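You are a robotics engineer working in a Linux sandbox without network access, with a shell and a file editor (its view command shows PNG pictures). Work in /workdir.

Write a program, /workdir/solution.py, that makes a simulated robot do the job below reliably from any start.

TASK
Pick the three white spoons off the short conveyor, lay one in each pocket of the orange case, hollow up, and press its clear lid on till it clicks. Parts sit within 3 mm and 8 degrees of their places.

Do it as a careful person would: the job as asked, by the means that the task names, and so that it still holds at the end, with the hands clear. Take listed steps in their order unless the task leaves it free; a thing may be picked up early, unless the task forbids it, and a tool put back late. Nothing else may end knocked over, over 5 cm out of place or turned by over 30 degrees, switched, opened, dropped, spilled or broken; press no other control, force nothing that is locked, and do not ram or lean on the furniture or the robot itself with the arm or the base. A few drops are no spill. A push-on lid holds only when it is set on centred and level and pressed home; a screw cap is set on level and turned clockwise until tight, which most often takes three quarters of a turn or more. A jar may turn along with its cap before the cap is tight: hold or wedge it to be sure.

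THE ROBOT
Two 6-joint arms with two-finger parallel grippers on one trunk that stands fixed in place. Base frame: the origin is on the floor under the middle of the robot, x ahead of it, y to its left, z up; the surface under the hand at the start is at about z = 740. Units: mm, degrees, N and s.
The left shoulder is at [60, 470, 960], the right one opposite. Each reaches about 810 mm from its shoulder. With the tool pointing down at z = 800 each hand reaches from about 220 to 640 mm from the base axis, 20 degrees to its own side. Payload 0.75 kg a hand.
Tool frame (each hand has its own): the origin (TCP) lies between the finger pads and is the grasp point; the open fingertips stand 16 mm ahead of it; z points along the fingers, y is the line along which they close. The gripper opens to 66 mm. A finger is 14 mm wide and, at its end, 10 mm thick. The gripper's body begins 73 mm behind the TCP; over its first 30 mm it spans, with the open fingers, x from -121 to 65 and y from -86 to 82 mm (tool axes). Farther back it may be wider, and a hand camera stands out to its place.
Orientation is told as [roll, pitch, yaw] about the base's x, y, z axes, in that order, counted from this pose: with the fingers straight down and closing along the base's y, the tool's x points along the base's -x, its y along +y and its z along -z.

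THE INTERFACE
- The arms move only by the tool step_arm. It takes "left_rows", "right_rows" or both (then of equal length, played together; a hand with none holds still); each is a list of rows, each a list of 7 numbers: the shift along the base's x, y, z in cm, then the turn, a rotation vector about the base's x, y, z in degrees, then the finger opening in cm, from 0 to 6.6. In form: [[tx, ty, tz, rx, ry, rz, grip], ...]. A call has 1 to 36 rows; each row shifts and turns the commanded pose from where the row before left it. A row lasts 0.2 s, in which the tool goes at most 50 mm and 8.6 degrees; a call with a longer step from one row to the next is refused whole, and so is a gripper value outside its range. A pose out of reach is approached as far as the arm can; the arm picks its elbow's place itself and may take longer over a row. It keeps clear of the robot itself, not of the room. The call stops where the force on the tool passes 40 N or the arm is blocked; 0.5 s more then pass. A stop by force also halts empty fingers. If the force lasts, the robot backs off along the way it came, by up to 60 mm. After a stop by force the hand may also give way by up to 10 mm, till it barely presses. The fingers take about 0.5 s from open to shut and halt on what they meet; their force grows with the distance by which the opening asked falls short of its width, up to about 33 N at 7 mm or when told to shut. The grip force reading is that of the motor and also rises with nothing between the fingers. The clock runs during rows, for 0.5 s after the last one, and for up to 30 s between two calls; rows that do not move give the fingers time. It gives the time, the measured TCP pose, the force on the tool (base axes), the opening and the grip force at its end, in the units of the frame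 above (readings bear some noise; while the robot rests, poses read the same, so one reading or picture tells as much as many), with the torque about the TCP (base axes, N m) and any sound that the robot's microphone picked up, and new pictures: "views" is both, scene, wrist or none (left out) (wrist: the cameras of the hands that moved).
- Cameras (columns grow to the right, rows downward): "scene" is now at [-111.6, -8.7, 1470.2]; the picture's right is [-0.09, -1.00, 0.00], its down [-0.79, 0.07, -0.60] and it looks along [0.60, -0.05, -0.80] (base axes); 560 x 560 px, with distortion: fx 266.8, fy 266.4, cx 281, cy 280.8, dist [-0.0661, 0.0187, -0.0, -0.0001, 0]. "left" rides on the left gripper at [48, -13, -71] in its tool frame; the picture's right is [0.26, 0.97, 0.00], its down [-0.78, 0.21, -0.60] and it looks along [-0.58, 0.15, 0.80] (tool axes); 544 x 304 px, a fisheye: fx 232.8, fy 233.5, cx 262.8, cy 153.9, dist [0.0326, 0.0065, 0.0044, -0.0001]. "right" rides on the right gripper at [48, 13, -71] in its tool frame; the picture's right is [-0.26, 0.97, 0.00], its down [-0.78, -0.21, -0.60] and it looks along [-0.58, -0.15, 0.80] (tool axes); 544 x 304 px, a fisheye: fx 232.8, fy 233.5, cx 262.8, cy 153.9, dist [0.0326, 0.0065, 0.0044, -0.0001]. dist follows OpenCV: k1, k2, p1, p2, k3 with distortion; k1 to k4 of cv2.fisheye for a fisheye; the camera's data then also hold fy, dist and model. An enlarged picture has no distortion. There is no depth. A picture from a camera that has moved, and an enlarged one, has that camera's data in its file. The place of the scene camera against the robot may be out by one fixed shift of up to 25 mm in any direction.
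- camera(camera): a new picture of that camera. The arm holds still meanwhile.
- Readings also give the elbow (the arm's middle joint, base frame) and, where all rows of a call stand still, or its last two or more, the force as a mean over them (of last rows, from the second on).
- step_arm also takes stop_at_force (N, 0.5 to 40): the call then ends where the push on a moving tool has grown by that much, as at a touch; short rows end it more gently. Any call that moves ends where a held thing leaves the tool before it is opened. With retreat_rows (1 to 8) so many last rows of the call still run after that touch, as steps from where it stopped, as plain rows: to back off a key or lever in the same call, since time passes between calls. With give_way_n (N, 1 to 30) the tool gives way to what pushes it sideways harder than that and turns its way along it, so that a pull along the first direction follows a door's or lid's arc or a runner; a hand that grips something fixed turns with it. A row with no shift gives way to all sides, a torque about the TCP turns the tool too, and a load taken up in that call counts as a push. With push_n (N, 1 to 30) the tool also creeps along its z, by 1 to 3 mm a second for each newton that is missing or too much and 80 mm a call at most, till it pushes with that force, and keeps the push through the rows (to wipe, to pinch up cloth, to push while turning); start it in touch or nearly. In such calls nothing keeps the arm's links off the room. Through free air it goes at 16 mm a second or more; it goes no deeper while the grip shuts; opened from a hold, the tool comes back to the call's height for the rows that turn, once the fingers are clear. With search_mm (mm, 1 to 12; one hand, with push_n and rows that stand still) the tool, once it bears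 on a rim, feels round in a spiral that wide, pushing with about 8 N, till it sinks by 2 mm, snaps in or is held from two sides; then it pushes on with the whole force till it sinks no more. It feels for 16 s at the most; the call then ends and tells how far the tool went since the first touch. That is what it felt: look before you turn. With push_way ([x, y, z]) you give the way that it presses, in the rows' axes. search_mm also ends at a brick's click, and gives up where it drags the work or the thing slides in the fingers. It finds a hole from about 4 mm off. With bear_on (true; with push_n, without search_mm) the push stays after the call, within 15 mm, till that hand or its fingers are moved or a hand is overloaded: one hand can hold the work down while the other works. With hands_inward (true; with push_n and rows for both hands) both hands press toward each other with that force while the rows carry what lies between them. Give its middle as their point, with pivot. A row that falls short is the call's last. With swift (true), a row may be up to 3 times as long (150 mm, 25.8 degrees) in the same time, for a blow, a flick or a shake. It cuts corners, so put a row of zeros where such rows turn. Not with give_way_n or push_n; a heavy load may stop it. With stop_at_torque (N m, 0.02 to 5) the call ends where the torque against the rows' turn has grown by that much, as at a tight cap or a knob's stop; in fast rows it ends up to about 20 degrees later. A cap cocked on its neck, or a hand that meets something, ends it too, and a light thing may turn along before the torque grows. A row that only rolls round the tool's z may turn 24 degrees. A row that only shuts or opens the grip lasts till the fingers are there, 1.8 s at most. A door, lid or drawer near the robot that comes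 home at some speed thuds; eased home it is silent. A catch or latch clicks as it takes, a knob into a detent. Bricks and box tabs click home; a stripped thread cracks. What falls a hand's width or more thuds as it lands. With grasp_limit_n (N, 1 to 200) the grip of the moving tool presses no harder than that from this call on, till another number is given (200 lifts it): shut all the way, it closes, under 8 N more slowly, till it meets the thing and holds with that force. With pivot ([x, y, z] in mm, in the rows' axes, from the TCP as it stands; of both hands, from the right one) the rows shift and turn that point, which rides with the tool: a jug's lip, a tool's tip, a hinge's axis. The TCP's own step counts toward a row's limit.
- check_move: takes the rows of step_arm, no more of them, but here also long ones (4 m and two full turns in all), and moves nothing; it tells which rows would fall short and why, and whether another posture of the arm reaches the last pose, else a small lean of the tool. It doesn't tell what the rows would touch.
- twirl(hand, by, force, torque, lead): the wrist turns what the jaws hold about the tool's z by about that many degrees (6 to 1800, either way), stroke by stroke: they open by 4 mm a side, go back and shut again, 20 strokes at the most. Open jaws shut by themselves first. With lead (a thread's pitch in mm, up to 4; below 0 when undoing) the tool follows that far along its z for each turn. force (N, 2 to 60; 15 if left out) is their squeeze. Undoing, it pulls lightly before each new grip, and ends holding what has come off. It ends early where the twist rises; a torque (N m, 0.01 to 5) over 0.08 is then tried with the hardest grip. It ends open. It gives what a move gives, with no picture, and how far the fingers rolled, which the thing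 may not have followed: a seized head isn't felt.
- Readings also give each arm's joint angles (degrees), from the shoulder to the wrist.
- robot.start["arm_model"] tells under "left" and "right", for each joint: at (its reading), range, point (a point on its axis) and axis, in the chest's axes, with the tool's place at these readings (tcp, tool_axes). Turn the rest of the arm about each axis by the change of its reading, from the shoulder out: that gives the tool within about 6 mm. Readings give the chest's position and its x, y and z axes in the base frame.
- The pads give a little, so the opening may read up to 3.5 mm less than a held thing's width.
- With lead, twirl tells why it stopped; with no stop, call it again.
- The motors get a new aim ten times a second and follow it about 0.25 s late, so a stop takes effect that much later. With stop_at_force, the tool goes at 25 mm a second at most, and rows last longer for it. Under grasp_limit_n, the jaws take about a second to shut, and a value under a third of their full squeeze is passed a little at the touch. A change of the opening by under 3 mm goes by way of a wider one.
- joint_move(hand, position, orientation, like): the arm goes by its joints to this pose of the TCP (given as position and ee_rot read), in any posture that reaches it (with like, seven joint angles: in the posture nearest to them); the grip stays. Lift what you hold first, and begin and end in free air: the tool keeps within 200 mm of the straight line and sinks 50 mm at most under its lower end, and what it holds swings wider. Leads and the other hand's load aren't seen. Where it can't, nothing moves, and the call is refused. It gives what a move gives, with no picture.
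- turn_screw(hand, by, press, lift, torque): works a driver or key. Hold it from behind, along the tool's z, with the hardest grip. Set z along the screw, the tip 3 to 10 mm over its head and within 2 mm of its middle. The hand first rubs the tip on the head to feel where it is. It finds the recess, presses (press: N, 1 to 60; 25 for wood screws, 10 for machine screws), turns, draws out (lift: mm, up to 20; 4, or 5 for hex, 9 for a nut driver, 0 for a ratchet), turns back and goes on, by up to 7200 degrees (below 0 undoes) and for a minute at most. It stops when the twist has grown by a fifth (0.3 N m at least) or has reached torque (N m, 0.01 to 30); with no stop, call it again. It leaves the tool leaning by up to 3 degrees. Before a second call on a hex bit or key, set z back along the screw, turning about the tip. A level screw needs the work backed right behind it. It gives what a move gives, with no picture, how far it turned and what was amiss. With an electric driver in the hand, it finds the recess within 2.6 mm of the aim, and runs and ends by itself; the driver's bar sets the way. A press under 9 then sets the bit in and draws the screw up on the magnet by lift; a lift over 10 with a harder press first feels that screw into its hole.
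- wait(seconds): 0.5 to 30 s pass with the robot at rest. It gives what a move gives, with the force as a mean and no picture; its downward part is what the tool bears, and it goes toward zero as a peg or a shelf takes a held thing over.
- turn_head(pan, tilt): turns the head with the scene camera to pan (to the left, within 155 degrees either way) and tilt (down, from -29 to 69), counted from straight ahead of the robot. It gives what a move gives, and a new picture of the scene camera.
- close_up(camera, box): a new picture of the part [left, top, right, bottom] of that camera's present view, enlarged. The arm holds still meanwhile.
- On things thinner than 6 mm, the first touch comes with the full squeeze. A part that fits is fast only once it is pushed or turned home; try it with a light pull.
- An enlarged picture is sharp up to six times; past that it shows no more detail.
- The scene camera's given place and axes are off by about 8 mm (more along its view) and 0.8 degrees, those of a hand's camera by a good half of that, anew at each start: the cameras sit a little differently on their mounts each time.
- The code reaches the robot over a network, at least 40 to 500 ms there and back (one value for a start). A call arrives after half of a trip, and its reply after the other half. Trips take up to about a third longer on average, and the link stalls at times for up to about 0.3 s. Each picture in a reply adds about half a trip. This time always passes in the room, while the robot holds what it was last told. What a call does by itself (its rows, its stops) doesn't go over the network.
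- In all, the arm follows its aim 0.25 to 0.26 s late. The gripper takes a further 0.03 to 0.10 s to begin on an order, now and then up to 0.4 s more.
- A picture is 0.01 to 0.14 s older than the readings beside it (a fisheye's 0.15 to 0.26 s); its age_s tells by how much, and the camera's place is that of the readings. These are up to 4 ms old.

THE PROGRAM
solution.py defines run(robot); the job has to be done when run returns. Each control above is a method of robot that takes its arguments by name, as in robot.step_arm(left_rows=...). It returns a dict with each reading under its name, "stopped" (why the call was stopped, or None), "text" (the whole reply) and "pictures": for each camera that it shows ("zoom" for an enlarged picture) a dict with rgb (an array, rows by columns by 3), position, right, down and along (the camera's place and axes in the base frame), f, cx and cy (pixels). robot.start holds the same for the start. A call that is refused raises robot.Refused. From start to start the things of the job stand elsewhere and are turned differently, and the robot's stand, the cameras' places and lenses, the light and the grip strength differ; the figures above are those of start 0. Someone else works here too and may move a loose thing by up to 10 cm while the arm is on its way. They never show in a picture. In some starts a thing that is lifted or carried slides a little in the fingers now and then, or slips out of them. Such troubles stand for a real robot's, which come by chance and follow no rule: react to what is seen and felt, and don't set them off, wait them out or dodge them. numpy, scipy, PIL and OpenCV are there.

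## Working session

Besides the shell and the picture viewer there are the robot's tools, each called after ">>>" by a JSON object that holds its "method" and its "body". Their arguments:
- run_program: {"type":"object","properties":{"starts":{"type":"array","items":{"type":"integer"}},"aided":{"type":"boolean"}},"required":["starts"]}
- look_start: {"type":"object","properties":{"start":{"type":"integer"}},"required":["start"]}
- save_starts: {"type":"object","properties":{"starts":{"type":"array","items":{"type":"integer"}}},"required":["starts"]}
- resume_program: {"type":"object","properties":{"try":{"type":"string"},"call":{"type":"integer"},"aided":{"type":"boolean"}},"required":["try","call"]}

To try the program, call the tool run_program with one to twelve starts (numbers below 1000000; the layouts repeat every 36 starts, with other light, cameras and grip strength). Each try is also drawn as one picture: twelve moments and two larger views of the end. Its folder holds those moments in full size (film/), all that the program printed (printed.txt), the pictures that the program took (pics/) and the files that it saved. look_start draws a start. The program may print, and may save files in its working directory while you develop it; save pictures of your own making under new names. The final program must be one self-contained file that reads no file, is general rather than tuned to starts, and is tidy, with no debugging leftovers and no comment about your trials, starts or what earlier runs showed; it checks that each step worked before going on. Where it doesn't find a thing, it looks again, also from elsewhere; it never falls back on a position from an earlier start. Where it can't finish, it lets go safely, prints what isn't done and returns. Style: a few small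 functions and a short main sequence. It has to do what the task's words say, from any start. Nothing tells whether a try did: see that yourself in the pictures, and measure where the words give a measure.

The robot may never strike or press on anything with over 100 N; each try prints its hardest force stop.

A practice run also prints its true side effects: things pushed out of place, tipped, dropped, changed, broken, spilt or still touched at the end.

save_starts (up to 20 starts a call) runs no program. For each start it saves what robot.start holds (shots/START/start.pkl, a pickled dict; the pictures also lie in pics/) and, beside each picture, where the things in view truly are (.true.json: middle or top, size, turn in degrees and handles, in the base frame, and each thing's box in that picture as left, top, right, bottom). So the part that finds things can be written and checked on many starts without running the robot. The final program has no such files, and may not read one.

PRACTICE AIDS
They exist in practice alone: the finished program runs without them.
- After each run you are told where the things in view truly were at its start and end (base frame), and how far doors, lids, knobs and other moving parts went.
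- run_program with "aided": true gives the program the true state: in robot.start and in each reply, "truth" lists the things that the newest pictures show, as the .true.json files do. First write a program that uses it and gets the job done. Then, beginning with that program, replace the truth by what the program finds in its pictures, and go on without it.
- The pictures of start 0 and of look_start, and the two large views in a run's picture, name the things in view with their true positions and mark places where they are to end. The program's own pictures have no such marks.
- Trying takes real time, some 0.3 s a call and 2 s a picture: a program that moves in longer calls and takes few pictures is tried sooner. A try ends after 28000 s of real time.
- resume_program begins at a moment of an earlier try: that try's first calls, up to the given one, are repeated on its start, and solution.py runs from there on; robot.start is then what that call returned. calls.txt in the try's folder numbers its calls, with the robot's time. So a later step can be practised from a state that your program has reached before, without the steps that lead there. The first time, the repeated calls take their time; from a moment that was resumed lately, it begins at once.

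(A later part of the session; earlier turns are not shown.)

```bash
cd /workdir; ls; ls dev runs | head -100; wc -l dev/{geo,see,arm,world,job}.py; cat dev/build.sh; cat dev/geo.py dev/see.py
```

```text
dev
pics
runs
shots
solution.py
start0
dev:
X.pkl
arm.py
ba1.py
build.sh
cal.py
calib_data.py
calib_model.py
casefit.py
common.py
core.py
core_old.py
dbg.py
dyn.py
e1.py
e10.py
e11.py
e12.py
e13.py
e14.py
e2.py
e3.py
e4.py
e5.py
e6.py
e7.py
e8.py
e9.py
ed.py
env.py
fingfit.py
fingfit2.py
fingfit3.py
geo.py
job.py
k1.py
k2.py
k3.py
k4.py
k5.py
k6.py
k7.py
k8.py
k9.py
lg.py
lidfit.py
mont.py
mv.py
old
ps.py
reach.py
rel.py
rp.py
see.py
sh.py
shapefit.py
spoonfit.py
spy.py
t1.py
t10.py
t11.py
t12.py
t13.py
t14.py
t15.py
t16.py
t17.py
t18.py
t2.py
t3.py
t4.py
t5.py
t6.py
t7.py
t8.py
t9.py
tops.pkl
vis.py
world.py

runs:
002_start1
004_start0
005_start1
006_start1
007_start1
007_start15
007_start19
008_start1
009_start3
009_start30
009_start33
010_start1
011_start1
012_start1
013_start1
014_start1
015_start1
016_start1
017_start1
   98 dev/geo.py
  219 dev/see.py
  124 dev/arm.py
  219 dev/world.py
  302 dev/job.py
  962 total
cd /workdir; if [ "$1" = final ]; then cat dev/{geo,see,arm,world,job}.py > solution.py; else cat dev/{geo,see,arm,world,job,dbg}.py > solution.py; fi; python3 -c "import runpy;runpy.run_path('solution.py')"; wc -l solution.py
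"""Lay the three white spoons from the conveyor in the orange case and press its lid on.

Lengths are in mm, angles in degrees, poses are 4 x 4 matrices in the base frame. A thing's own frame has its
origin under its middle and x along its length (toward the tip, for a spoon).
"""
from collections import namedtuple
from contextlib import suppress
from itertools import cycle, islice, product

import cv2
import numpy as np
from numpy.linalg import inv, norm
from scipy.linalg import eigvalsh
from scipy.ndimage import map_coordinates
from scipy.optimize import least_squares
from scipy.signal import fftconvolve
from scipy.spatial.transform import Rotation

TABLE, BELT, PLATFORM, TRAVEL = 740, 810, 840, 872
POCKET_FLOOR, INSERT_TOP, LID_SEAT, RAIL_GAP = 14, 21, 15, 10
SHOULDER = np.array([60, 470, 960])
JOINT_LOW = np.array([-165, -90, 30, -150, 15, -165])
JOINT_HIGH = np.array([165, 67, 165, 150, 118, 165])
BACKLASH, SOFTNESS = np.array([.2, .62, .14, 0, .04, .14]), .0205


class Setback(Exception):
    """A step did not work out."""


# ---------------------------------------------------------------- poses

def frame(place=(0, 0, 0), turn=(0, 0, 0)):
    pose = np.eye(4)
    pose[:3, :3] = cv2.Rodrigues(np.radians(np.array(turn, float)))[0]
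    pose[:3, 3] = place
    return pose


def turned(x=0, y=0, z=0):
    return frame(turn=(x, y, z))


def raised(pose, height):
    return frame((0, 0, height)) @ pose


def apply(pose, points):
    return np.asarray(points) @ pose[..., :3, :3].swapaxes(-1, -2) + pose[..., None, :3, 3]


def nudge(pose, step):
    """The pose shifted by step[:3] and turned about its own origin by step[3:], in the base's axes."""
    moved = turned(*step[3:]) @ pose
    moved[:3, 3] = pose[:3, 3] + step[:3]
    return moved


def gap(start, end):
    """The nudge that takes one pose to another."""
    turn = Rotation.from_matrix(end[:3, :3] @ start[:3, :3].T).as_rotvec(degrees=True)
    return np.r_[end[:3, 3] - start[:3, 3], turn]


def distance(one, other):
    return norm(one[:3, 3] - other[:3, 3])


def yaw_of(pose):
    return np.degrees(np.arctan2(pose[1, 0], pose[0, 0]))


def lying(pose, height):
    return frame((*pose[:2, 3], height), (0, 0, yaw_of(pose)))


def forward(joints, side):
    pan, lift, bend, roll, pitch, spin = joints
    return (frame(SHOULDER * (1, side, 1), (0, 0, -side * pan)) @ turned(y=lift)
            @ frame((60, 0, 300), (0, bend - 90, 0)) @ frame((300, 0, 0), (-side * roll, 0, 0))
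            @ turned(y=pitch) @ turned(x=-side * spin) @ frame((199.5, 0, 0), (0, 90, 0)))


def inverse(tool, side):
    """Joint angles for one tool pose or for a stack of them."""
    x, y, z = np.moveaxis(tool[..., :3, 3] - 199.5 * tool[..., :3, 2] - SHOULDER * (1, side, 1), -1, 0)
    upper, slant, span = np.hypot(60, 300), np.arctan2(60, 300), np.sqrt(x * x + y * y + z * z)
    pan = np.arctan2(y, x)
    lift = np.arccos(z / span) - np.arccos(np.clip((60 ** 2 + span ** 2) / (2 * upper * span), -1, 1))
    bend = np.arccos(np.clip((span ** 2 - upper ** 2 - 300 ** 2) / (600 * upper), -1, 1))
    sin, cos = np.sin(lift + bend), np.cos(lift + bend)
    forearm = [(sin * np.cos(pan), sin * np.sin(pan), cos), (-np.sin(pan), np.cos(pan), 0 * pan),
               (-cos * np.cos(pan), -cos * np.sin(pan), sin)]
    a, b, c = (np.einsum("i...,...ij->j...", np.array(axis), tool[..., :3, :3]) for axis in forearm)
    return np.degrees(np.stack([-side * pan, lift - slant, bend + slant, -side * np.arctan2(b[2], -c[2]),
                                np.arccos(np.clip(a[2], -1, 1)), -side * np.arctan2(a[1], -a[0])], -1))


# ---------------------------------------------------------------- what the things look like

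def warmth(rgb):
    return (rgb[..., 0] - rgb[..., 2]) / (rgb[..., 0] + 40)


def largest_patch(mask):
    _, labels = cv2.connectedComponents(np.uint8(mask))
    return labels == 1 + np.bincount(labels.ravel(), minlength=2)[1:].argmax()


def silhouette(rgb):
    """1 on all that stands before the pale wall."""
    grey = cv2.GaussianBlur(rgb.mean(2), (0, 0), 1)
    return np.float32(~largest_patch(grey > .8 * np.percentile(grey, 70)))


def box(half_length, half_width, low, high, y=0):
    return np.array(list(product((-half_length, half_length), (y - half_width, y + half_width), (low, high))))


def rounded_box(half_length, half_width, low, high, radius):
    core = box(half_length - radius, half_width - radius, low + radius, high - radius)
    ways = np.array([way for way in product((-1, 0, 1), repeat=3) if any(way)])
    return (core[:, None] + radius * ways / norm(ways, axis=1)[:, None]).reshape(-1, 3)


def insert_face(notch, edge):
    """Top outline of one of the case's two blocks, each with three half pockets."""
    notch, mouth = [(-x, y) for x, y in notch] + notch[::-1], notch[0][1]
    corners = [(-92, edge), (-92, mouth), *((x + k, y) for k in (-60, 0, 60) for x, y in notch), (92, mouth), (92, edge)]
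    return np.c_[corners, np.full(len(corners), INSERT_TOP)]


def spoon_solids():
    t = np.radians(np.arange(0, 360, 15))
    rim = np.c_[6.3 + 27.7 * np.cos(t), 17 * np.sin(t) * (1 - .1 * np.cos(t)), 8 + 0 * t]
    stub = np.array([(-14, 10.2, 8), (-34, 6.1, 8), (-34, 3.8, 0), (-14, 6.6, 1)])
    return [np.r_[rim, rim * (1, .97, .9)], np.r_[stub, stub * (1, -1, 1)]]


def fingers(width, length=47):
    tip = np.array([(7.9, 0, 17.3), (-2.1, 0, 17.3), (7.9, 1.7, 17.3), (-2.1, 1.7, 17.3)])
    root = np.array([(17.1, 4.6, -30), (-19.2, 4.6, -30), (17.1, 22.9, -30), (-19.2, 16.8, -30)])
    finger = np.r_[tip, tip + (root - tip) * length / 47.3] + (0, width / 2, 0)
    return Shape([finger, finger * (1, -1, 1)], silhouette)


# Convex solids give the silhouette, tint is high on the thing, faces are outlined by shadow inside it.
Shape = namedtuple("Shape", "solids tint faces", defaults=[()])
SPOON = Shape(spoon_solids(), lambda rgb: np.sqrt(rgb.min(2) / 255))
HANDLE = Shape([rounded_box(22, 8, 12, 34, 2.8)], lambda rgb: np.clip(2 * warmth(rgb), 0, 1))
LID = Shape([box(95.5, 45.5, 0, 14)], None)
CASE = Shape([box(96.3, 46.3, 2.5, 13), box(92, 12.4, 13, 21, 29.6), box(92, 13.75, 13, 21, -28.25)],
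             lambda rgb: np.clip((warmth(rgb) - .04) / .235, 0, 1),
             [insert_face([(16.2, 17.2), (13.05, 26), (8.6, 32), (3.9, 35.5)], 42),
              insert_face([(13.9, -14.5), (9.55, -25), (7.25, -35.4)], -42)])
POCKETS = np.array([frame((x, 0, POCKET_FLOOR), (0, 0, 90)) for x in (-60, 0, 60)])
SEATS = np.array([frame((0, 0, LID_SEAT), (0, 0, yaw)) for yaw in (0, 180)])


# ---------------------------------------------------------------- finding them in pictures

FAR, NEAR = (18, 12, 8, 5, 3, 3), (6, 4, 4, 3, 2)


class Picture(namedtuple("Picture", "rgb clear pose focal centre")):
    """A pinhole picture; clear is 1 where nothing stands in the way."""

    def pixels(self, points):
        seen = apply(inv(self.pose), points)
        return self.centre + self.focal * seen[:, :2] / np.maximum(seen[:, 2:], 1)

    def point(self, pixel, height):
        way = np.insert(pixel - self.centre, 2, self.focal, -1) @ self.pose[:3, :3].T
        return self.pose[:3, 3] + way * (height - self.pose[2, 3]) / way[..., 2:]

    def outline(self, solid, pose):
        return solid[cv2.convexHull(self.pixels(apply(pose, solid)).astype(np.float32), returnPoints=False)[:, 0]]

    def mask(self, shape, pose):
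        mask = np.zeros(self.clear.shape, np.float32)
        for solid in shape.solids:
            corners = np.clip(self.pixels(apply(pose, self.outline(solid, pose))), -2e4, 2e4)
            cv2.fillConvexPoly(mask, np.round(corners * 16).astype(np.int32), 1, shift=4)
        return mask

    def without(self, shape, pose, margin=4):
        hidden = cv2.dilate(self.mask(shape, pose), np.ones((2 * margin + 1,) * 2))
        return self._replace(clear=self.clear * (1 - hidden))

    def overhead(self, middle, reach, cell):
        """The view turned straight down, at `cell` mm a pixel in the level of `middle`."""
        size = 2 * (np.ones(2) * reach / cell).astype(int) + 1
        top = Picture(None, None, frame(self.pose[:3, 3], (180, 0, 0)), (self.pose[2, 3] - middle[2]) / cell, 0)
        top = top._replace(centre=size // 2 - top.pixels([middle])[0])
        source, target = (np.c_[p.focal * np.eye(3, 2), (*p.centre, 1)] @ p.pose[:3, :3].T for p in (self, top))
        layers = cv2.GaussianBlur(np.dstack([self.rgb, self.clear]), (0, 0), max(.4 * self.focal / top.focal, .3))
        layers = cv2.warpPerspective(layers, target @ inv(source), tuple(size))
        return top._replace(rgb=layers[..., :3], clear=np.float32(layers[..., 3] > .99))


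def camera_pose(data):
    axes = np.array([data["right"], data["down"], data["along"]]).T
    return frame(data["position"], Rotation.from_matrix(axes).as_rotvec(degrees=True))


def white_balance(rgb):
    """Channel gains that make the room, which is mostly grey and white, neutral."""
    lit = rgb[(rgb.min(2) > 60) & (rgb.max(2) < 245)].astype(np.float32)
    return 1 / np.median(lit / lit.mean(1, keepdims=True), axis=0)


def close_up(robot, camera, middle, half, gains):
    size = np.array(robot.start["pictures"][camera]["rgb"].shape[1::-1])
    half = min(half, size.min() / 2 - 1)
    middle = np.clip(middle, half, size - half)
    data = robot.close_up(camera=camera, box=[int(v) for v in (*middle - half, *middle + half)])["pictures"]["zoom"]
    rgb = np.float32(data["rgb"] * gains)
    return Picture(rgb, np.ones_like(rgb[..., 0]), camera_pose(data), data["f"], np.array([data["cx"], data["cy"]]))


def sample(image, pixels, order=1, outside=np.nan):
    return map_coordinates(image, [pixels[..., 1], pixels[..., 0]], order=order, cval=outside)


def edge_points(picture, polygon, pose):
    """Points along a closed polygon and their outward normals in the picture."""
    corners = picture.pixels(apply(pose, polygon))
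    sides = np.roll(corners, -1, 0) - corners
    lengths = norm(sides, axis=1)
    side = np.searchsorted(np.cumsum(lengths), along := np.arange(.01, lengths.sum(), max(5, lengths.sum() / 400)))
    rest = ((np.cumsum(lengths)[side] - along) / lengths[side])[:, None]
    normals = sides[side, ::-1] * (1, -1) / lengths[side, None]
    winding = np.sign(np.sum(corners[:, 0] * sides[:, 1] - corners[:, 1] * sides[:, 0]))
    return polygon[side] * rest + np.roll(polygon, -1, 0)[side] * (1 - rest), normals * winding


def nearest_fall(image, pixels, normals, reach):
    """How far along each normal the image falls most steeply, and how steeply."""
    steps = np.arange(-reach - 1, reach + 1.01, .5)
    values = sample(image, pixels[:, None] + steps[None, :, None] * normals[:, None])
    falls = np.nan_to_num(values[:, :-2] - values[:, 2:])
    best = 1 + np.argmax(falls[:, 1:-1] * (1 - .3 * (steps[2:-2] / reach) ** 2), 1)
    before, peak, after = (falls[np.arange(len(best)), best + k] for k in (-1, 0, 1))
    return steps[best + 1] + np.clip((after - before) / np.maximum(2 * peak - before - after, 1e-6), -1, 1) / 4, peak


def visible_edges(picture, shape, pose, images, reach):
    """The shape's edge points in plain view, their normals, the pixels that match them and the match's strength."""
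    mask, found = picture.mask(shape, pose), []
    polygons = [(picture.outline(solid, pose), 0) for solid in shape.solids] + [(face, 1) for face in shape.faces]
    for polygon, inner in polygons:
        points, normals = edge_points(picture, polygon, pose)
        pixels = picture.pixels(apply(pose, points))
        keep = (sample(mask, pixels + 2 * normals, 0, -1) == inner) & (sample(picture.clear, pixels, 0, 0) > 0)
        points, normals, pixels = points[keep], normals[keep], pixels[keep]
        shifts, falls = nearest_fall(images[inner], pixels, normals, reach)
        found.append((points, normals, pixels + shifts[:, None] * normals, np.clip((falls - .006) / .02, 0, 1)))
    return map(np.concatenate, zip(*found))


def fit(picture, shape, guess, doubt, reaches=FAR):
    """The pose near `guess` that puts the shape's edges on the picture's, and how well: the share of the edges
    that agree, among those of the direction where it is least."""
    images = [cv2.GaussianBlur(image, (0, 0), 1) for image in (shape.tint(picture.rgb), picture.rgb[..., 2] / 255)]
    pose, prior = guess, np.diag(4 / np.square(doubt))
    for reach in reaches:
        points, normals, targets, strength = visible_edges(picture, shape, pose, images, reach)
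        if len(points) < 15:
            return guess, 0

        def misses(trial):
            return ((targets - picture.pixels(apply(trial, points))) * normals).sum(1)

        for narrowing in (2, 3, 4, 5):
            miss = misses(pose)
            slopes = np.array([miss - misses(nudge(pose, step)) for step in np.eye(6) / 100]) * 100
            weighted = slopes * strength / (1 + (miss * narrowing / reach) ** 2) ** 2
            pose = nudge(pose, np.linalg.solve(weighted @ slopes.T + prior, weighted @ miss + prior @ gap(pose, guess)))
    agreeing = normals.T * strength * (abs(miss) < 1.3)
    return pose, eigvalsh(agreeing @ normals, normals.T @ normals + 2 * np.eye(2))[0]


def best_of(fits):
    return max(fits, key=lambda result: result[1], default=(None, 0))


def matches(picture, shape, middle, reach, yaws):
    """Level poses round `middle` where the shape stands out from what is around it, the best first."""
    radius = norm(np.concatenate(shape.solids), axis=1).max() + 14
    cell = radius / 32
    top = picture.overhead(middle, np.add(reach, radius), cell)
    patch = picture.overhead(middle, radius, cell)
    tint = shape.tint(top.rgb)
    layers, scores = np.float32([top.clear, top.clear * tint, top.clear * tint ** 2]), []
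    for yaw in yaws:
        inside = patch.mask(shape, frame(middle, (0, 0, yaw)))
        around = cv2.dilate(inside, np.ones((7, 7))) - inside
        kernels = np.array([part[::-1, ::-1] / part.sum() for part in (inside, around)])
        share, *sums = fftconvolve(layers[:, None], kernels[None], "valid", axes=(2, 3))
        mean, square = sums / np.maximum(share, .01)
        contrast = mean[0] - mean[1]
        noise = np.maximum(square - mean ** 2, 0).sum(0) * 2 + .01
        scores.append(contrast / np.sqrt(contrast ** 2 + noise) * np.clip(share.min(0) / .6, 0, 1))
    best, which = np.max(scores, 0), np.argmax(scores, 0)
    while best.max() > .35:
        row, column = np.unravel_index(best.argmax(), best.shape)
        yield frame(top.point(np.add((column, row), len(inside) // 2), middle[2]), (0, 0, yaws[which[row, column]]))
        cv2.circle(best, (int(column), int(row)), 14, 0, -1)


def locate(picture, shape, middle, reach, doubt, yaws, least, flips=(0,)):
    """The pose of the one such thing within reach of `middle`, or None."""
    guesses = islice(matches(picture, shape, middle, reach, yaws), 2)
    pose, score = best_of(fit(picture, shape, guess @ turned(z=flip), doubt) for guess in guesses for flip in flips)
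    return pose if score > least else None
```

```bash
cd /workdir; cat dev/arm.py dev/world.py
```

```text
# ---------------------------------------------------------------- the arms

def hovering(tool, height=TRAVEL):
    lifted = tool.copy()
    lifted[..., 2, 3] = np.maximum(tool[..., 2, 3], height)
    return lifted


def overlook(tool, height=TRAVEL):
    """The tool drawn back along its fingers to the height, where its camera sees what they point at."""
    backed = tool.copy()
    backed[..., :3, 3] += tool[..., :3, 2] * np.maximum(height - tool[..., 2:3, 3], 0) / tool[..., 2:3, 2]
    return backed


class Arm:
    """One arm. Poses are where the tool truly is: the readings corrected by the joints' offsets."""

    def __init__(self, robot, name):
        self.robot, self.name, self.side = robot, name, 1 if name == "left" else -1
        self.offsets, self.slack, self.opening = np.zeros(6), np.zeros(6), 66
        self.load = self.taken_from = None
        self.read(robot.start)
        self.given_mount = self.mount = inv(self.reading) @ camera_pose(robot.start["pictures"][name])
        self.gains, self.wall_yaws = np.ones(3), cycle((-30, -10, -45))
        self.home = frame((330, 500 * self.side, 1000), (0, 180, 0))

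    def read(self, reply):
        self.reply, self.width = reply, reply[self.name + "_gripper_width"]
        self.joints = np.delete(reply[self.name + "_joint angles"], 2)
        turn = Rotation.from_euler("xyz", reply[self.name + "_ee_rot"], degrees=True).as_rotvec(degrees=True)
        self.reading = frame(reply[self.name + "_position"], turn) @ turned(y=180)

    def correction(self, joints, offsets):
        return forward(joints + offsets, self.side) @ inv(forward(joints, self.side))

    @property
    def pose(self):
        return self.correction(self.joints, self.offsets) @ self.reading

    def play(self, steps, **options):
        rows = [[*map(float, step / np.array([10, 10, 10, 1, 1, 1])), self.opening / 10] for step in steps]
        for first in range(0, len(rows), 36):
            self.read(self.robot.step_arm(**{self.name + "_rows": rows[first:first + 36]}, **options))
            if self.reply["stopped"]:
                self.slack = np.zeros(6)
                raise Setback(self.reply["stopped"])

    def follow(self, poses):
        """Go through the poses, the first being the present one, and take up the joints' backlash on the way."""
        path = inverse(np.array(poses), self.side) - self.offsets
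        aim, steps = forward(path[0] + self.slack, self.side), []
        for before, joints in zip(path, path[1:]):
            self.slack = np.where(abs(joints - before) > .03, np.sign(joints - before) * BACKLASH, self.slack)
            step = gap(aim, aim := forward(joints + self.slack, self.side))
            parts = int(max(norm(step[:3]) / 32, norm(step[3:]) / 7.5)) + 1
            steps += [step / parts] * parts
        self.play(steps + [np.zeros(6)])

    def move(self, goal, stride=12):
        """A straight move."""
        start = self.pose
        way = gap(start, goal)
        count = int(max(norm(way[:3]) / stride, norm(way[3:]) / 4)) + 1
        self.follow([nudge(start, way * part) for part in np.linspace(0, 1, count + 1)])

    def settle(self, goal, within=(.8, .8, 1, .7, .7, .6), tries=8):
        """Move to the goal and correct until the readings agree with it; ease off if something holds the hand up."""
        pushed = 0
        for _ in range(tries):
            way = gap(self.pose, goal)
            if (abs(way) < within).all():
                return
            self.move(aim := nudge(self.pose, way * np.where(abs(way) < 3, .85, 1)))
            pushed += self.pose[2, 3] - aim[2, 3]
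            if pushed > 8:
                return self.move(raised(self.pose, pushed - 5))

    def travel(self, goal, height=TRAVEL):
        """Rise clear of everything on the table, then swing over to the goal by the joints."""
        if self.pose[2, 3] < height - 12:
            self.move(hovering(self.pose, height))
        start, end = inverse(self.pose, self.side), inverse(goal, self.side)
        count = int(abs(end - start).max() / 6) + 2
        poses = np.array([forward(joints, self.side) for joints in np.linspace(start, end, count)])
        poses[:, 2, 3] = np.linspace(poses[0, 2, 3], poses[-1, 2, 3], count)
        self.follow(poses)

    def park(self):
        self.opening = 66
        if norm(gap(self.pose, self.home)) > 40:
            self.travel(self.home)

    def grip(self, opening, **options):
        self.opening = opening
        self.play(np.zeros((2, 6)), **options)

    def pressing(self, start, force):
        """Where to aim, from a touch at `start`, for the soft joints to press straight down with this force."""
        joints = inverse(start, self.side)
        levers = np.array([forward(joints + step, self.side)[2, 3] - start[2, 3] for step in np.eye(6)])
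        return forward(joints - SOFTNESS * force * levers, self.side)

    def look(self):
        picture = close_up(self.robot, self.name, np.array([263, 152]), 150, self.gains)
        return picture._replace(pose=self.pose @ self.mount).without(fingers(self.width, 72), self.pose, 5)

    def measure_camera(self):
        """Find the hand camera's colour cast and its place on the hand, from the fingers held before the wall."""
        self.opening, mount, doubt = 66, self.given_mount, (6, 6, 6, .6, .6, .6)
        for yaw in islice(self.wall_yaws, 3):
            self.travel(frame((380, 330 * self.side, 1050), (0, 0, yaw * self.side)) @ turned(y=132))
            picture, shape = self.look(), fingers(self.width)
            gains = white_balance(picture.rgb)
            picture = picture._replace(rgb=picture.rgb * gains, clear=np.ones_like(picture.clear), pose=mount)
            seen, score = best_of(fit(picture, shape, frame(mount[:3, 2] * shift), doubt, (24, 16, 10, 6, 3, 3))
                                  for shift in (-12, 0, 12))
            if score > .5:
                seen, _ = fit(picture, shape._replace(tint=lambda rgb: -rgb.mean(2) / 255), seen, doubt, (3, 3))
                self.mount, self.gains = inv(seen) @ mount, self.gains * gains
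                return self.park()
        raise Setback(f"the {self.name} camera does not show its fingers")


# ---------------------------------------------------------------- the workplace

LEVEL, FLAT = (8, 8, 1, .5, .5, 15), (8, 8, 4, .05, .05, 15)
LOOSE, TILTED, ROUGH = (8, 8, 4, 1.5, 1.5, 15), (8, 8, 2, 8, 8, 15), (20, 20, 20, 1, 1, 15)
HAND = np.array([(68, 25, -60), (65, 50, -75), (30, 86, -73), (-30, 86, -73), (-75, 50, -78), (-121, 45, -88), (-121, 45, -150)])
FINGER = np.array([(x * s, y, z) for s in (-1, 1) for x, y, z in ((7, 0, 16), (7, 10, 16), (12, 15, -7), (18, 22, -30))])
HALF_TURN, FULL_TURN = range(0, 180, 10), range(0, 360, 10)


def is_white(picture, spoon):
    bowl = picture.mask(Shape(SPOON.solids[:1], None), spoon) * picture.clear > 0
    return bowl.any() and np.median(warmth(picture.rgb[bowl])) < .15


class Workplace:
    """Where the conveyor, the case, the lid and the loose white spoons were last seen, and what is done."""

    def __init__(self, robot):
        self.robot, self.arms = robot, [Arm(robot, "left"), Arm(robot, "right")]
        self.head = robot.turn_head(pan=0, tilt=50)["pictures"]["scene"]
        self.gains, self.head_fix = white_balance(self.head["rgb"]), np.eye(4)
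        self.belt = self.conveyor = self.scorched = self.case = self.lid = None
        self.sightings, self.spoons, self.failures, self.filled = [], [], [], set()
        self.closed, self.calibrated, self.setbacks = False, False, 0

    def overview(self):
        """The table from above, joined from two close-ups taken with the arms out of the way."""
        for arm in self.arms:
            arm.park()
        head = Picture(None, None, camera_pose(self.head), self.head["f"], np.array([self.head["cx"], self.head["cy"]]))
        halves = []
        for y in (-250, 250):
            corners = head.pixels(apply(frame((430, y, TABLE)), box(215, 280, 0, 60)))
            picture = close_up(self.robot, "scene", corners.mean(0), np.ptp(corners, axis=0).max() / 2, self.gains)
            halves.append(picture._replace(pose=self.head_fix @ picture.pose).overhead((480, 0, 780), (310, 600), 1))
        right, left = halves
        top = right._replace(rgb=np.where(left.clear[..., None] > 0, left.rgb, right.rgb),
                             clear=np.maximum(left.clear, right.clear))
        self.find_belt(top)
        return top

    def find_belt(self, top):
        blue, brown = (cv2.morphologyEx(np.uint8(warmth(rgb) * top.clear > .17), cv2.MORPH_OPEN, np.ones((7, 7)))
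                       for rgb in (top.rgb[..., ::-1], top.rgb))
        blue = top.point(np.argwhere(largest_patch(blue))[:, ::-1], BELT)
        if len(blue) < 15000:
            raise Setback("the conveyor is not to be seen")
        low, high = np.percentile(blue, (1, 99), axis=0)
        brown = top.point(np.argwhere(brown)[:, ::-1], BELT + 6)
        self.scorched = brown[brown[:, 0] > low[0] - 12]
        self.belt, half = frame((low + high) / 2) @ frame((0, 0, TABLE - BELT)), (high[1] - low[1]) / 2
        rails, motor = box(67, half + 25, 0, BELT - TABLE), box(67, 33, 0, BELT - TABLE + 8, half + 47)
        self.conveyor = Shape([rails, motor], None)

    def overhang(self, pose):
        """How far the case or the lid reaches under the conveyor's near rail."""
        return apply(pose, CASE.solids[0])[:, 0].max() - apply(self.belt, self.conveyor.solids[0])[:, 0].min()

    def relief(self, leaving_out=None):
        """A function that gives the height of the furniture and the things under any points."""
        def cells(points):
            return np.clip((points[..., :2] + (0, 800)) / 2, 0, (499, 799)).astype(np.int32)

        table, feet, wall = box(235, 600, -1, 0, -150), box(100, 300, 0, 1), box(200, 900, 0, 2000) + (385, 0, 0)
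        solids = [apply(self.belt, solid) for solid in (table, feet, wall, *self.conveyor.solids)]
        solids.append(box(192, 800, 0, PLATFORM))
        for shape, pose in ((CASE, self.case), (LID, self.lid), *((SPOON, pose) for pose in self.spoons)):
            if pose is not None and pose is not leaving_out:
                solids += [apply(pose, solid) for solid in shape.solids]
        heights = np.zeros((800, 500), np.float32)
        for solid in sorted(solids, key=lambda solid: solid[:, 2].max()):
            cv2.fillConvexPoly(heights, cv2.convexHull(cells(solid)), float(solid[:, 2].max()))
        heights[tuple(cells(self.scorched).T[::-1])] = BELT + 8
        return lambda points: heights[tuple(np.moveaxis(cells(points), -1, 0)[::-1])]

    def view(self, arm, thing):
        """The hand camera's picture, without the conveyor if that could hide a part of the thing."""
        picture = arm.look()
        return picture.without(self.conveyor, self.belt) if thing[2, 3] < BELT - 20 else picture

    def find_case(self, picture, doubt=LEVEL):
        beside = picture.without(self.conveyor, self.belt, 0)
        return locate(beside, CASE, (380, 0, TABLE), (170, 470), doubt, HALF_TURN, .28, (0, 180))

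    def find_lid(self, picture):
        if self.closed and self.case is not None:
            lid, score = fit(picture, HANDLE, self.case @ SEATS[0], LEVEL, NEAR)
            if score > .35:
                return lid
        beside = picture.without(self.conveyor, self.belt)
        lid = locate(beside, HANDLE, (380, 0, TABLE), (170, 500), LEVEL, HALF_TURN, .55)
        if lid is not None and self.case is not None and self.on_case(lid):
            return locate(beside, HANDLE, lying(lid, TABLE + LID_SEAT)[:3, 3], 30, LEVEL, HALF_TURN, .5)
        return lid

    def find_spoons(self, picture):
        """Note what looks like a white spoon on the belt, the table, the case or the lid."""
        ground = self.relief()
        for guess in islice(matches(picture, SPOON, (self.belt[0, 3] - 60, 0, 780), (230, 520), FULL_TURN), 20):
            pixel = picture.pixels(apply(guess, [(0, 0, 8)]))[0]
            places = [picture.point(pixel, height + 8) - (0, 0, 8) for height in (BELT, TABLE + POCKET_FLOOR, TABLE)]
            places = [frame(place, (0, 0, yaw_of(guess))) for place in places if place[2] - 2 < ground(place) < PLATFORM]
            if places and is_white(picture, places[0]):
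                starts = places[0], places[0] @ frame((10, 0, 0), (0, 0, 180))
                self.sightings += [fit(picture, SPOON, start, TILTED, NEAR) for start in starts]
        self.choose_spoons(.5)

    def choose_spoons(self, least):
        """Take the best sightings outside the filled pockets for the loose spoons."""
        for pose, score in sorted(self.sightings, key=lambda sighting: -sighting[1]):
            known = self.spoons + [self.case @ POCKETS[k] for k in self.filled]
            believed = score > (.3 if self.on_case(pose) else least) and self.failures_at(pose) < 6
            if believed and len(known) < 3 and all(distance(pose, other) > 31 for other in known):
                self.spoons.append(lying(pose, pose[2, 3]))

    def failures_at(self, pose):
        return sum(distance(pose, other) < 12 for other in self.failures)

    def on_case(self, pose):
        return (abs((inv(self.case) @ pose)[:3, 3]) < (105, 55, 40)).all()

    def survey(self):
        top = self.overview()
        self.sightings, self.spoons, self.case = [], [], self.find_case(top)
        self.lid = self.find_lid(top)
        if self.lid is not None:
            top = top.without(HANDLE, self.lid)
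        if self.case is not None and not self.closed:
            self.filled = {k for k in self.filled if is_white(top, self.case @ POCKETS[k])}
            self.find_spoons(top)

    def lacks_something(self):
        return self.case is None or (self.lid is None if len(self.filled) == 3 else not self.spoons)

    def search(self):
        """Look over the table with the hand cameras for what the head camera has missed."""
        for arm in self.arms:
            arm.opening = 0
            for y in (330, 110):
                arm.travel(viewpoints(arm, (self.belt[0, 3] - 40, y * arm.side, 780), self.relief(), 1)[0])
                picture = arm.look()
                self.case = self.find_case(picture, LOOSE) if self.case is None else self.case
                self.lid = self.find_lid(picture) if self.lid is None else self.lid
                if self.case is not None:
                    self.find_spoons(picture)
            arm.park()
        if self.case is not None and not self.spoons:
            self.choose_spoons(.3)


def strain(arm, tools, ground, opening=66, height=TRAVEL):
    """How awkward each tool pose and the way to it are: infinite if out of reach or too near something."""
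    def clearance(side):
        points = apply(tools[room > 0], np.r_[side, side * (1, -1, 1)])
        return (points[..., 2] - ground(points)).min(-1)

    joints = inverse(np.stack([tools, hovering(tools, height), overlook(tools, height)]), arm.side) - arm.offsets
    room = np.minimum(joints - JOINT_LOW, JOINT_HIGH - joints).min((0, -1))
    cost, body = np.full(room.shape, np.inf), clearance(HAND)
    clear = (body > 7) & (clearance(FINGER + (0, opening / 2, 0)) > -2)
    cost[room > 0] = np.where(clear, 2 * np.exp(-room[room > 0] / 4) + 3 * np.exp(-abs(body) / 10), np.inf)
    return cost


def viewpoints(arm, target, ground, count):
    """Tool poses, near the target and well apart, from which the hand camera looks at it."""
    angles = product(range(0, 360, 20), range(180, 105, -10), range(0, 360, 20))
    bearings = np.array([frame(target, (0, 0, a)) @ turned(y=b) @ turned(z=c) for a, b, c in angles])
    for away in range(220, 800, 40):
        tools = bearings @ frame((0, .15 * away, -away)) @ inv(arm.mount)
        tools = tools[(tools[:, 2, 3] > TRAVEL) & (tools[:, 2, 2] < -.75)]
        tools = tools[strain(arm, tools, ground) < .5]
        if len(tools) > 3 * count:
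            wrists, chosen = inverse(tools, arm.side)[:, 3:], [np.argmin(tools[:, 2, 2])]
            while len(chosen) < count:
                chosen.append(norm(wrists[:, None] - wrists[chosen], axis=2).min(1).argmax())
            return tools[sorted(chosen, key=lambda k: wrists[k, 2])]
    raise Setback(f"the {arm.name} camera cannot be brought to bear")


def case_views(place, arm, case):
    """Joint readings, the case as seen from each by the uncorrected arm, and how far off it was."""
    views = []
    for tool in viewpoints(arm, case[:3, 3], place.relief(), 5):
        arm.travel(tool)
        picture = arm.look()
        seen = locate(picture, CASE, case[:3, 3], 80, (20, 20, 15, 4, 4, 8), yaw_of(case) + np.arange(-10, 11, 5), .5)
        if seen is not None:
            views.append((arm, arm.joints, seen, distance(seen, picture.pose)))
    arm.park()
    if len(views) < 3:
        raise Setback(f"the {arm.name} camera does not show the case")
    return views


def calibrate(place):
    """Find both arms' joint offsets and the head camera's true place from views of the case."""
    for arm in place.arms:
        arm.measure_camera()
    before = place.find_case(place.overview(), ROUGH)
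    if before is None:
        raise Setback("the case is not to be seen")
    views = [view for arm in place.arms for view in case_views(place, arm, lying(before, TABLE))]

    def misses(unknown):
        case, offsets = frame((*unknown[:2], TABLE), (0, 0, unknown[2])), dict(zip(place.arms, unknown[3:].reshape(2, 6)))
        gaps = [gap(case, arm.correction(joints, offsets[arm]) @ seen) / (1, 1, 1, .4, .4, .4) * 210 / away
                for arm, joints, seen, away in views]
        return np.r_[np.ravel(gaps), unknown[3:] / np.tile((2, .4, .4, 3, 3, 3), 2)]

    solved = least_squares(misses, np.r_[before[:2, 3], yaw_of(before), np.zeros(12)], loss="soft_l1")
    after = place.find_case(place.overview(), ROUGH)
    if after is None or norm(gap(before, after)) > 12 or np.percentile(abs(solved.fun), 92) > 3:
        raise Setback("the views of the case do not agree")
    for arm, offsets in zip(place.arms, solved.x[3:].reshape(2, 6)):
        arm.offsets = offsets
    place.head_fix, place.calibrated = frame((*solved.x[:2], TABLE), (0, 0, solved.x[2])) @ inv(after), True
```

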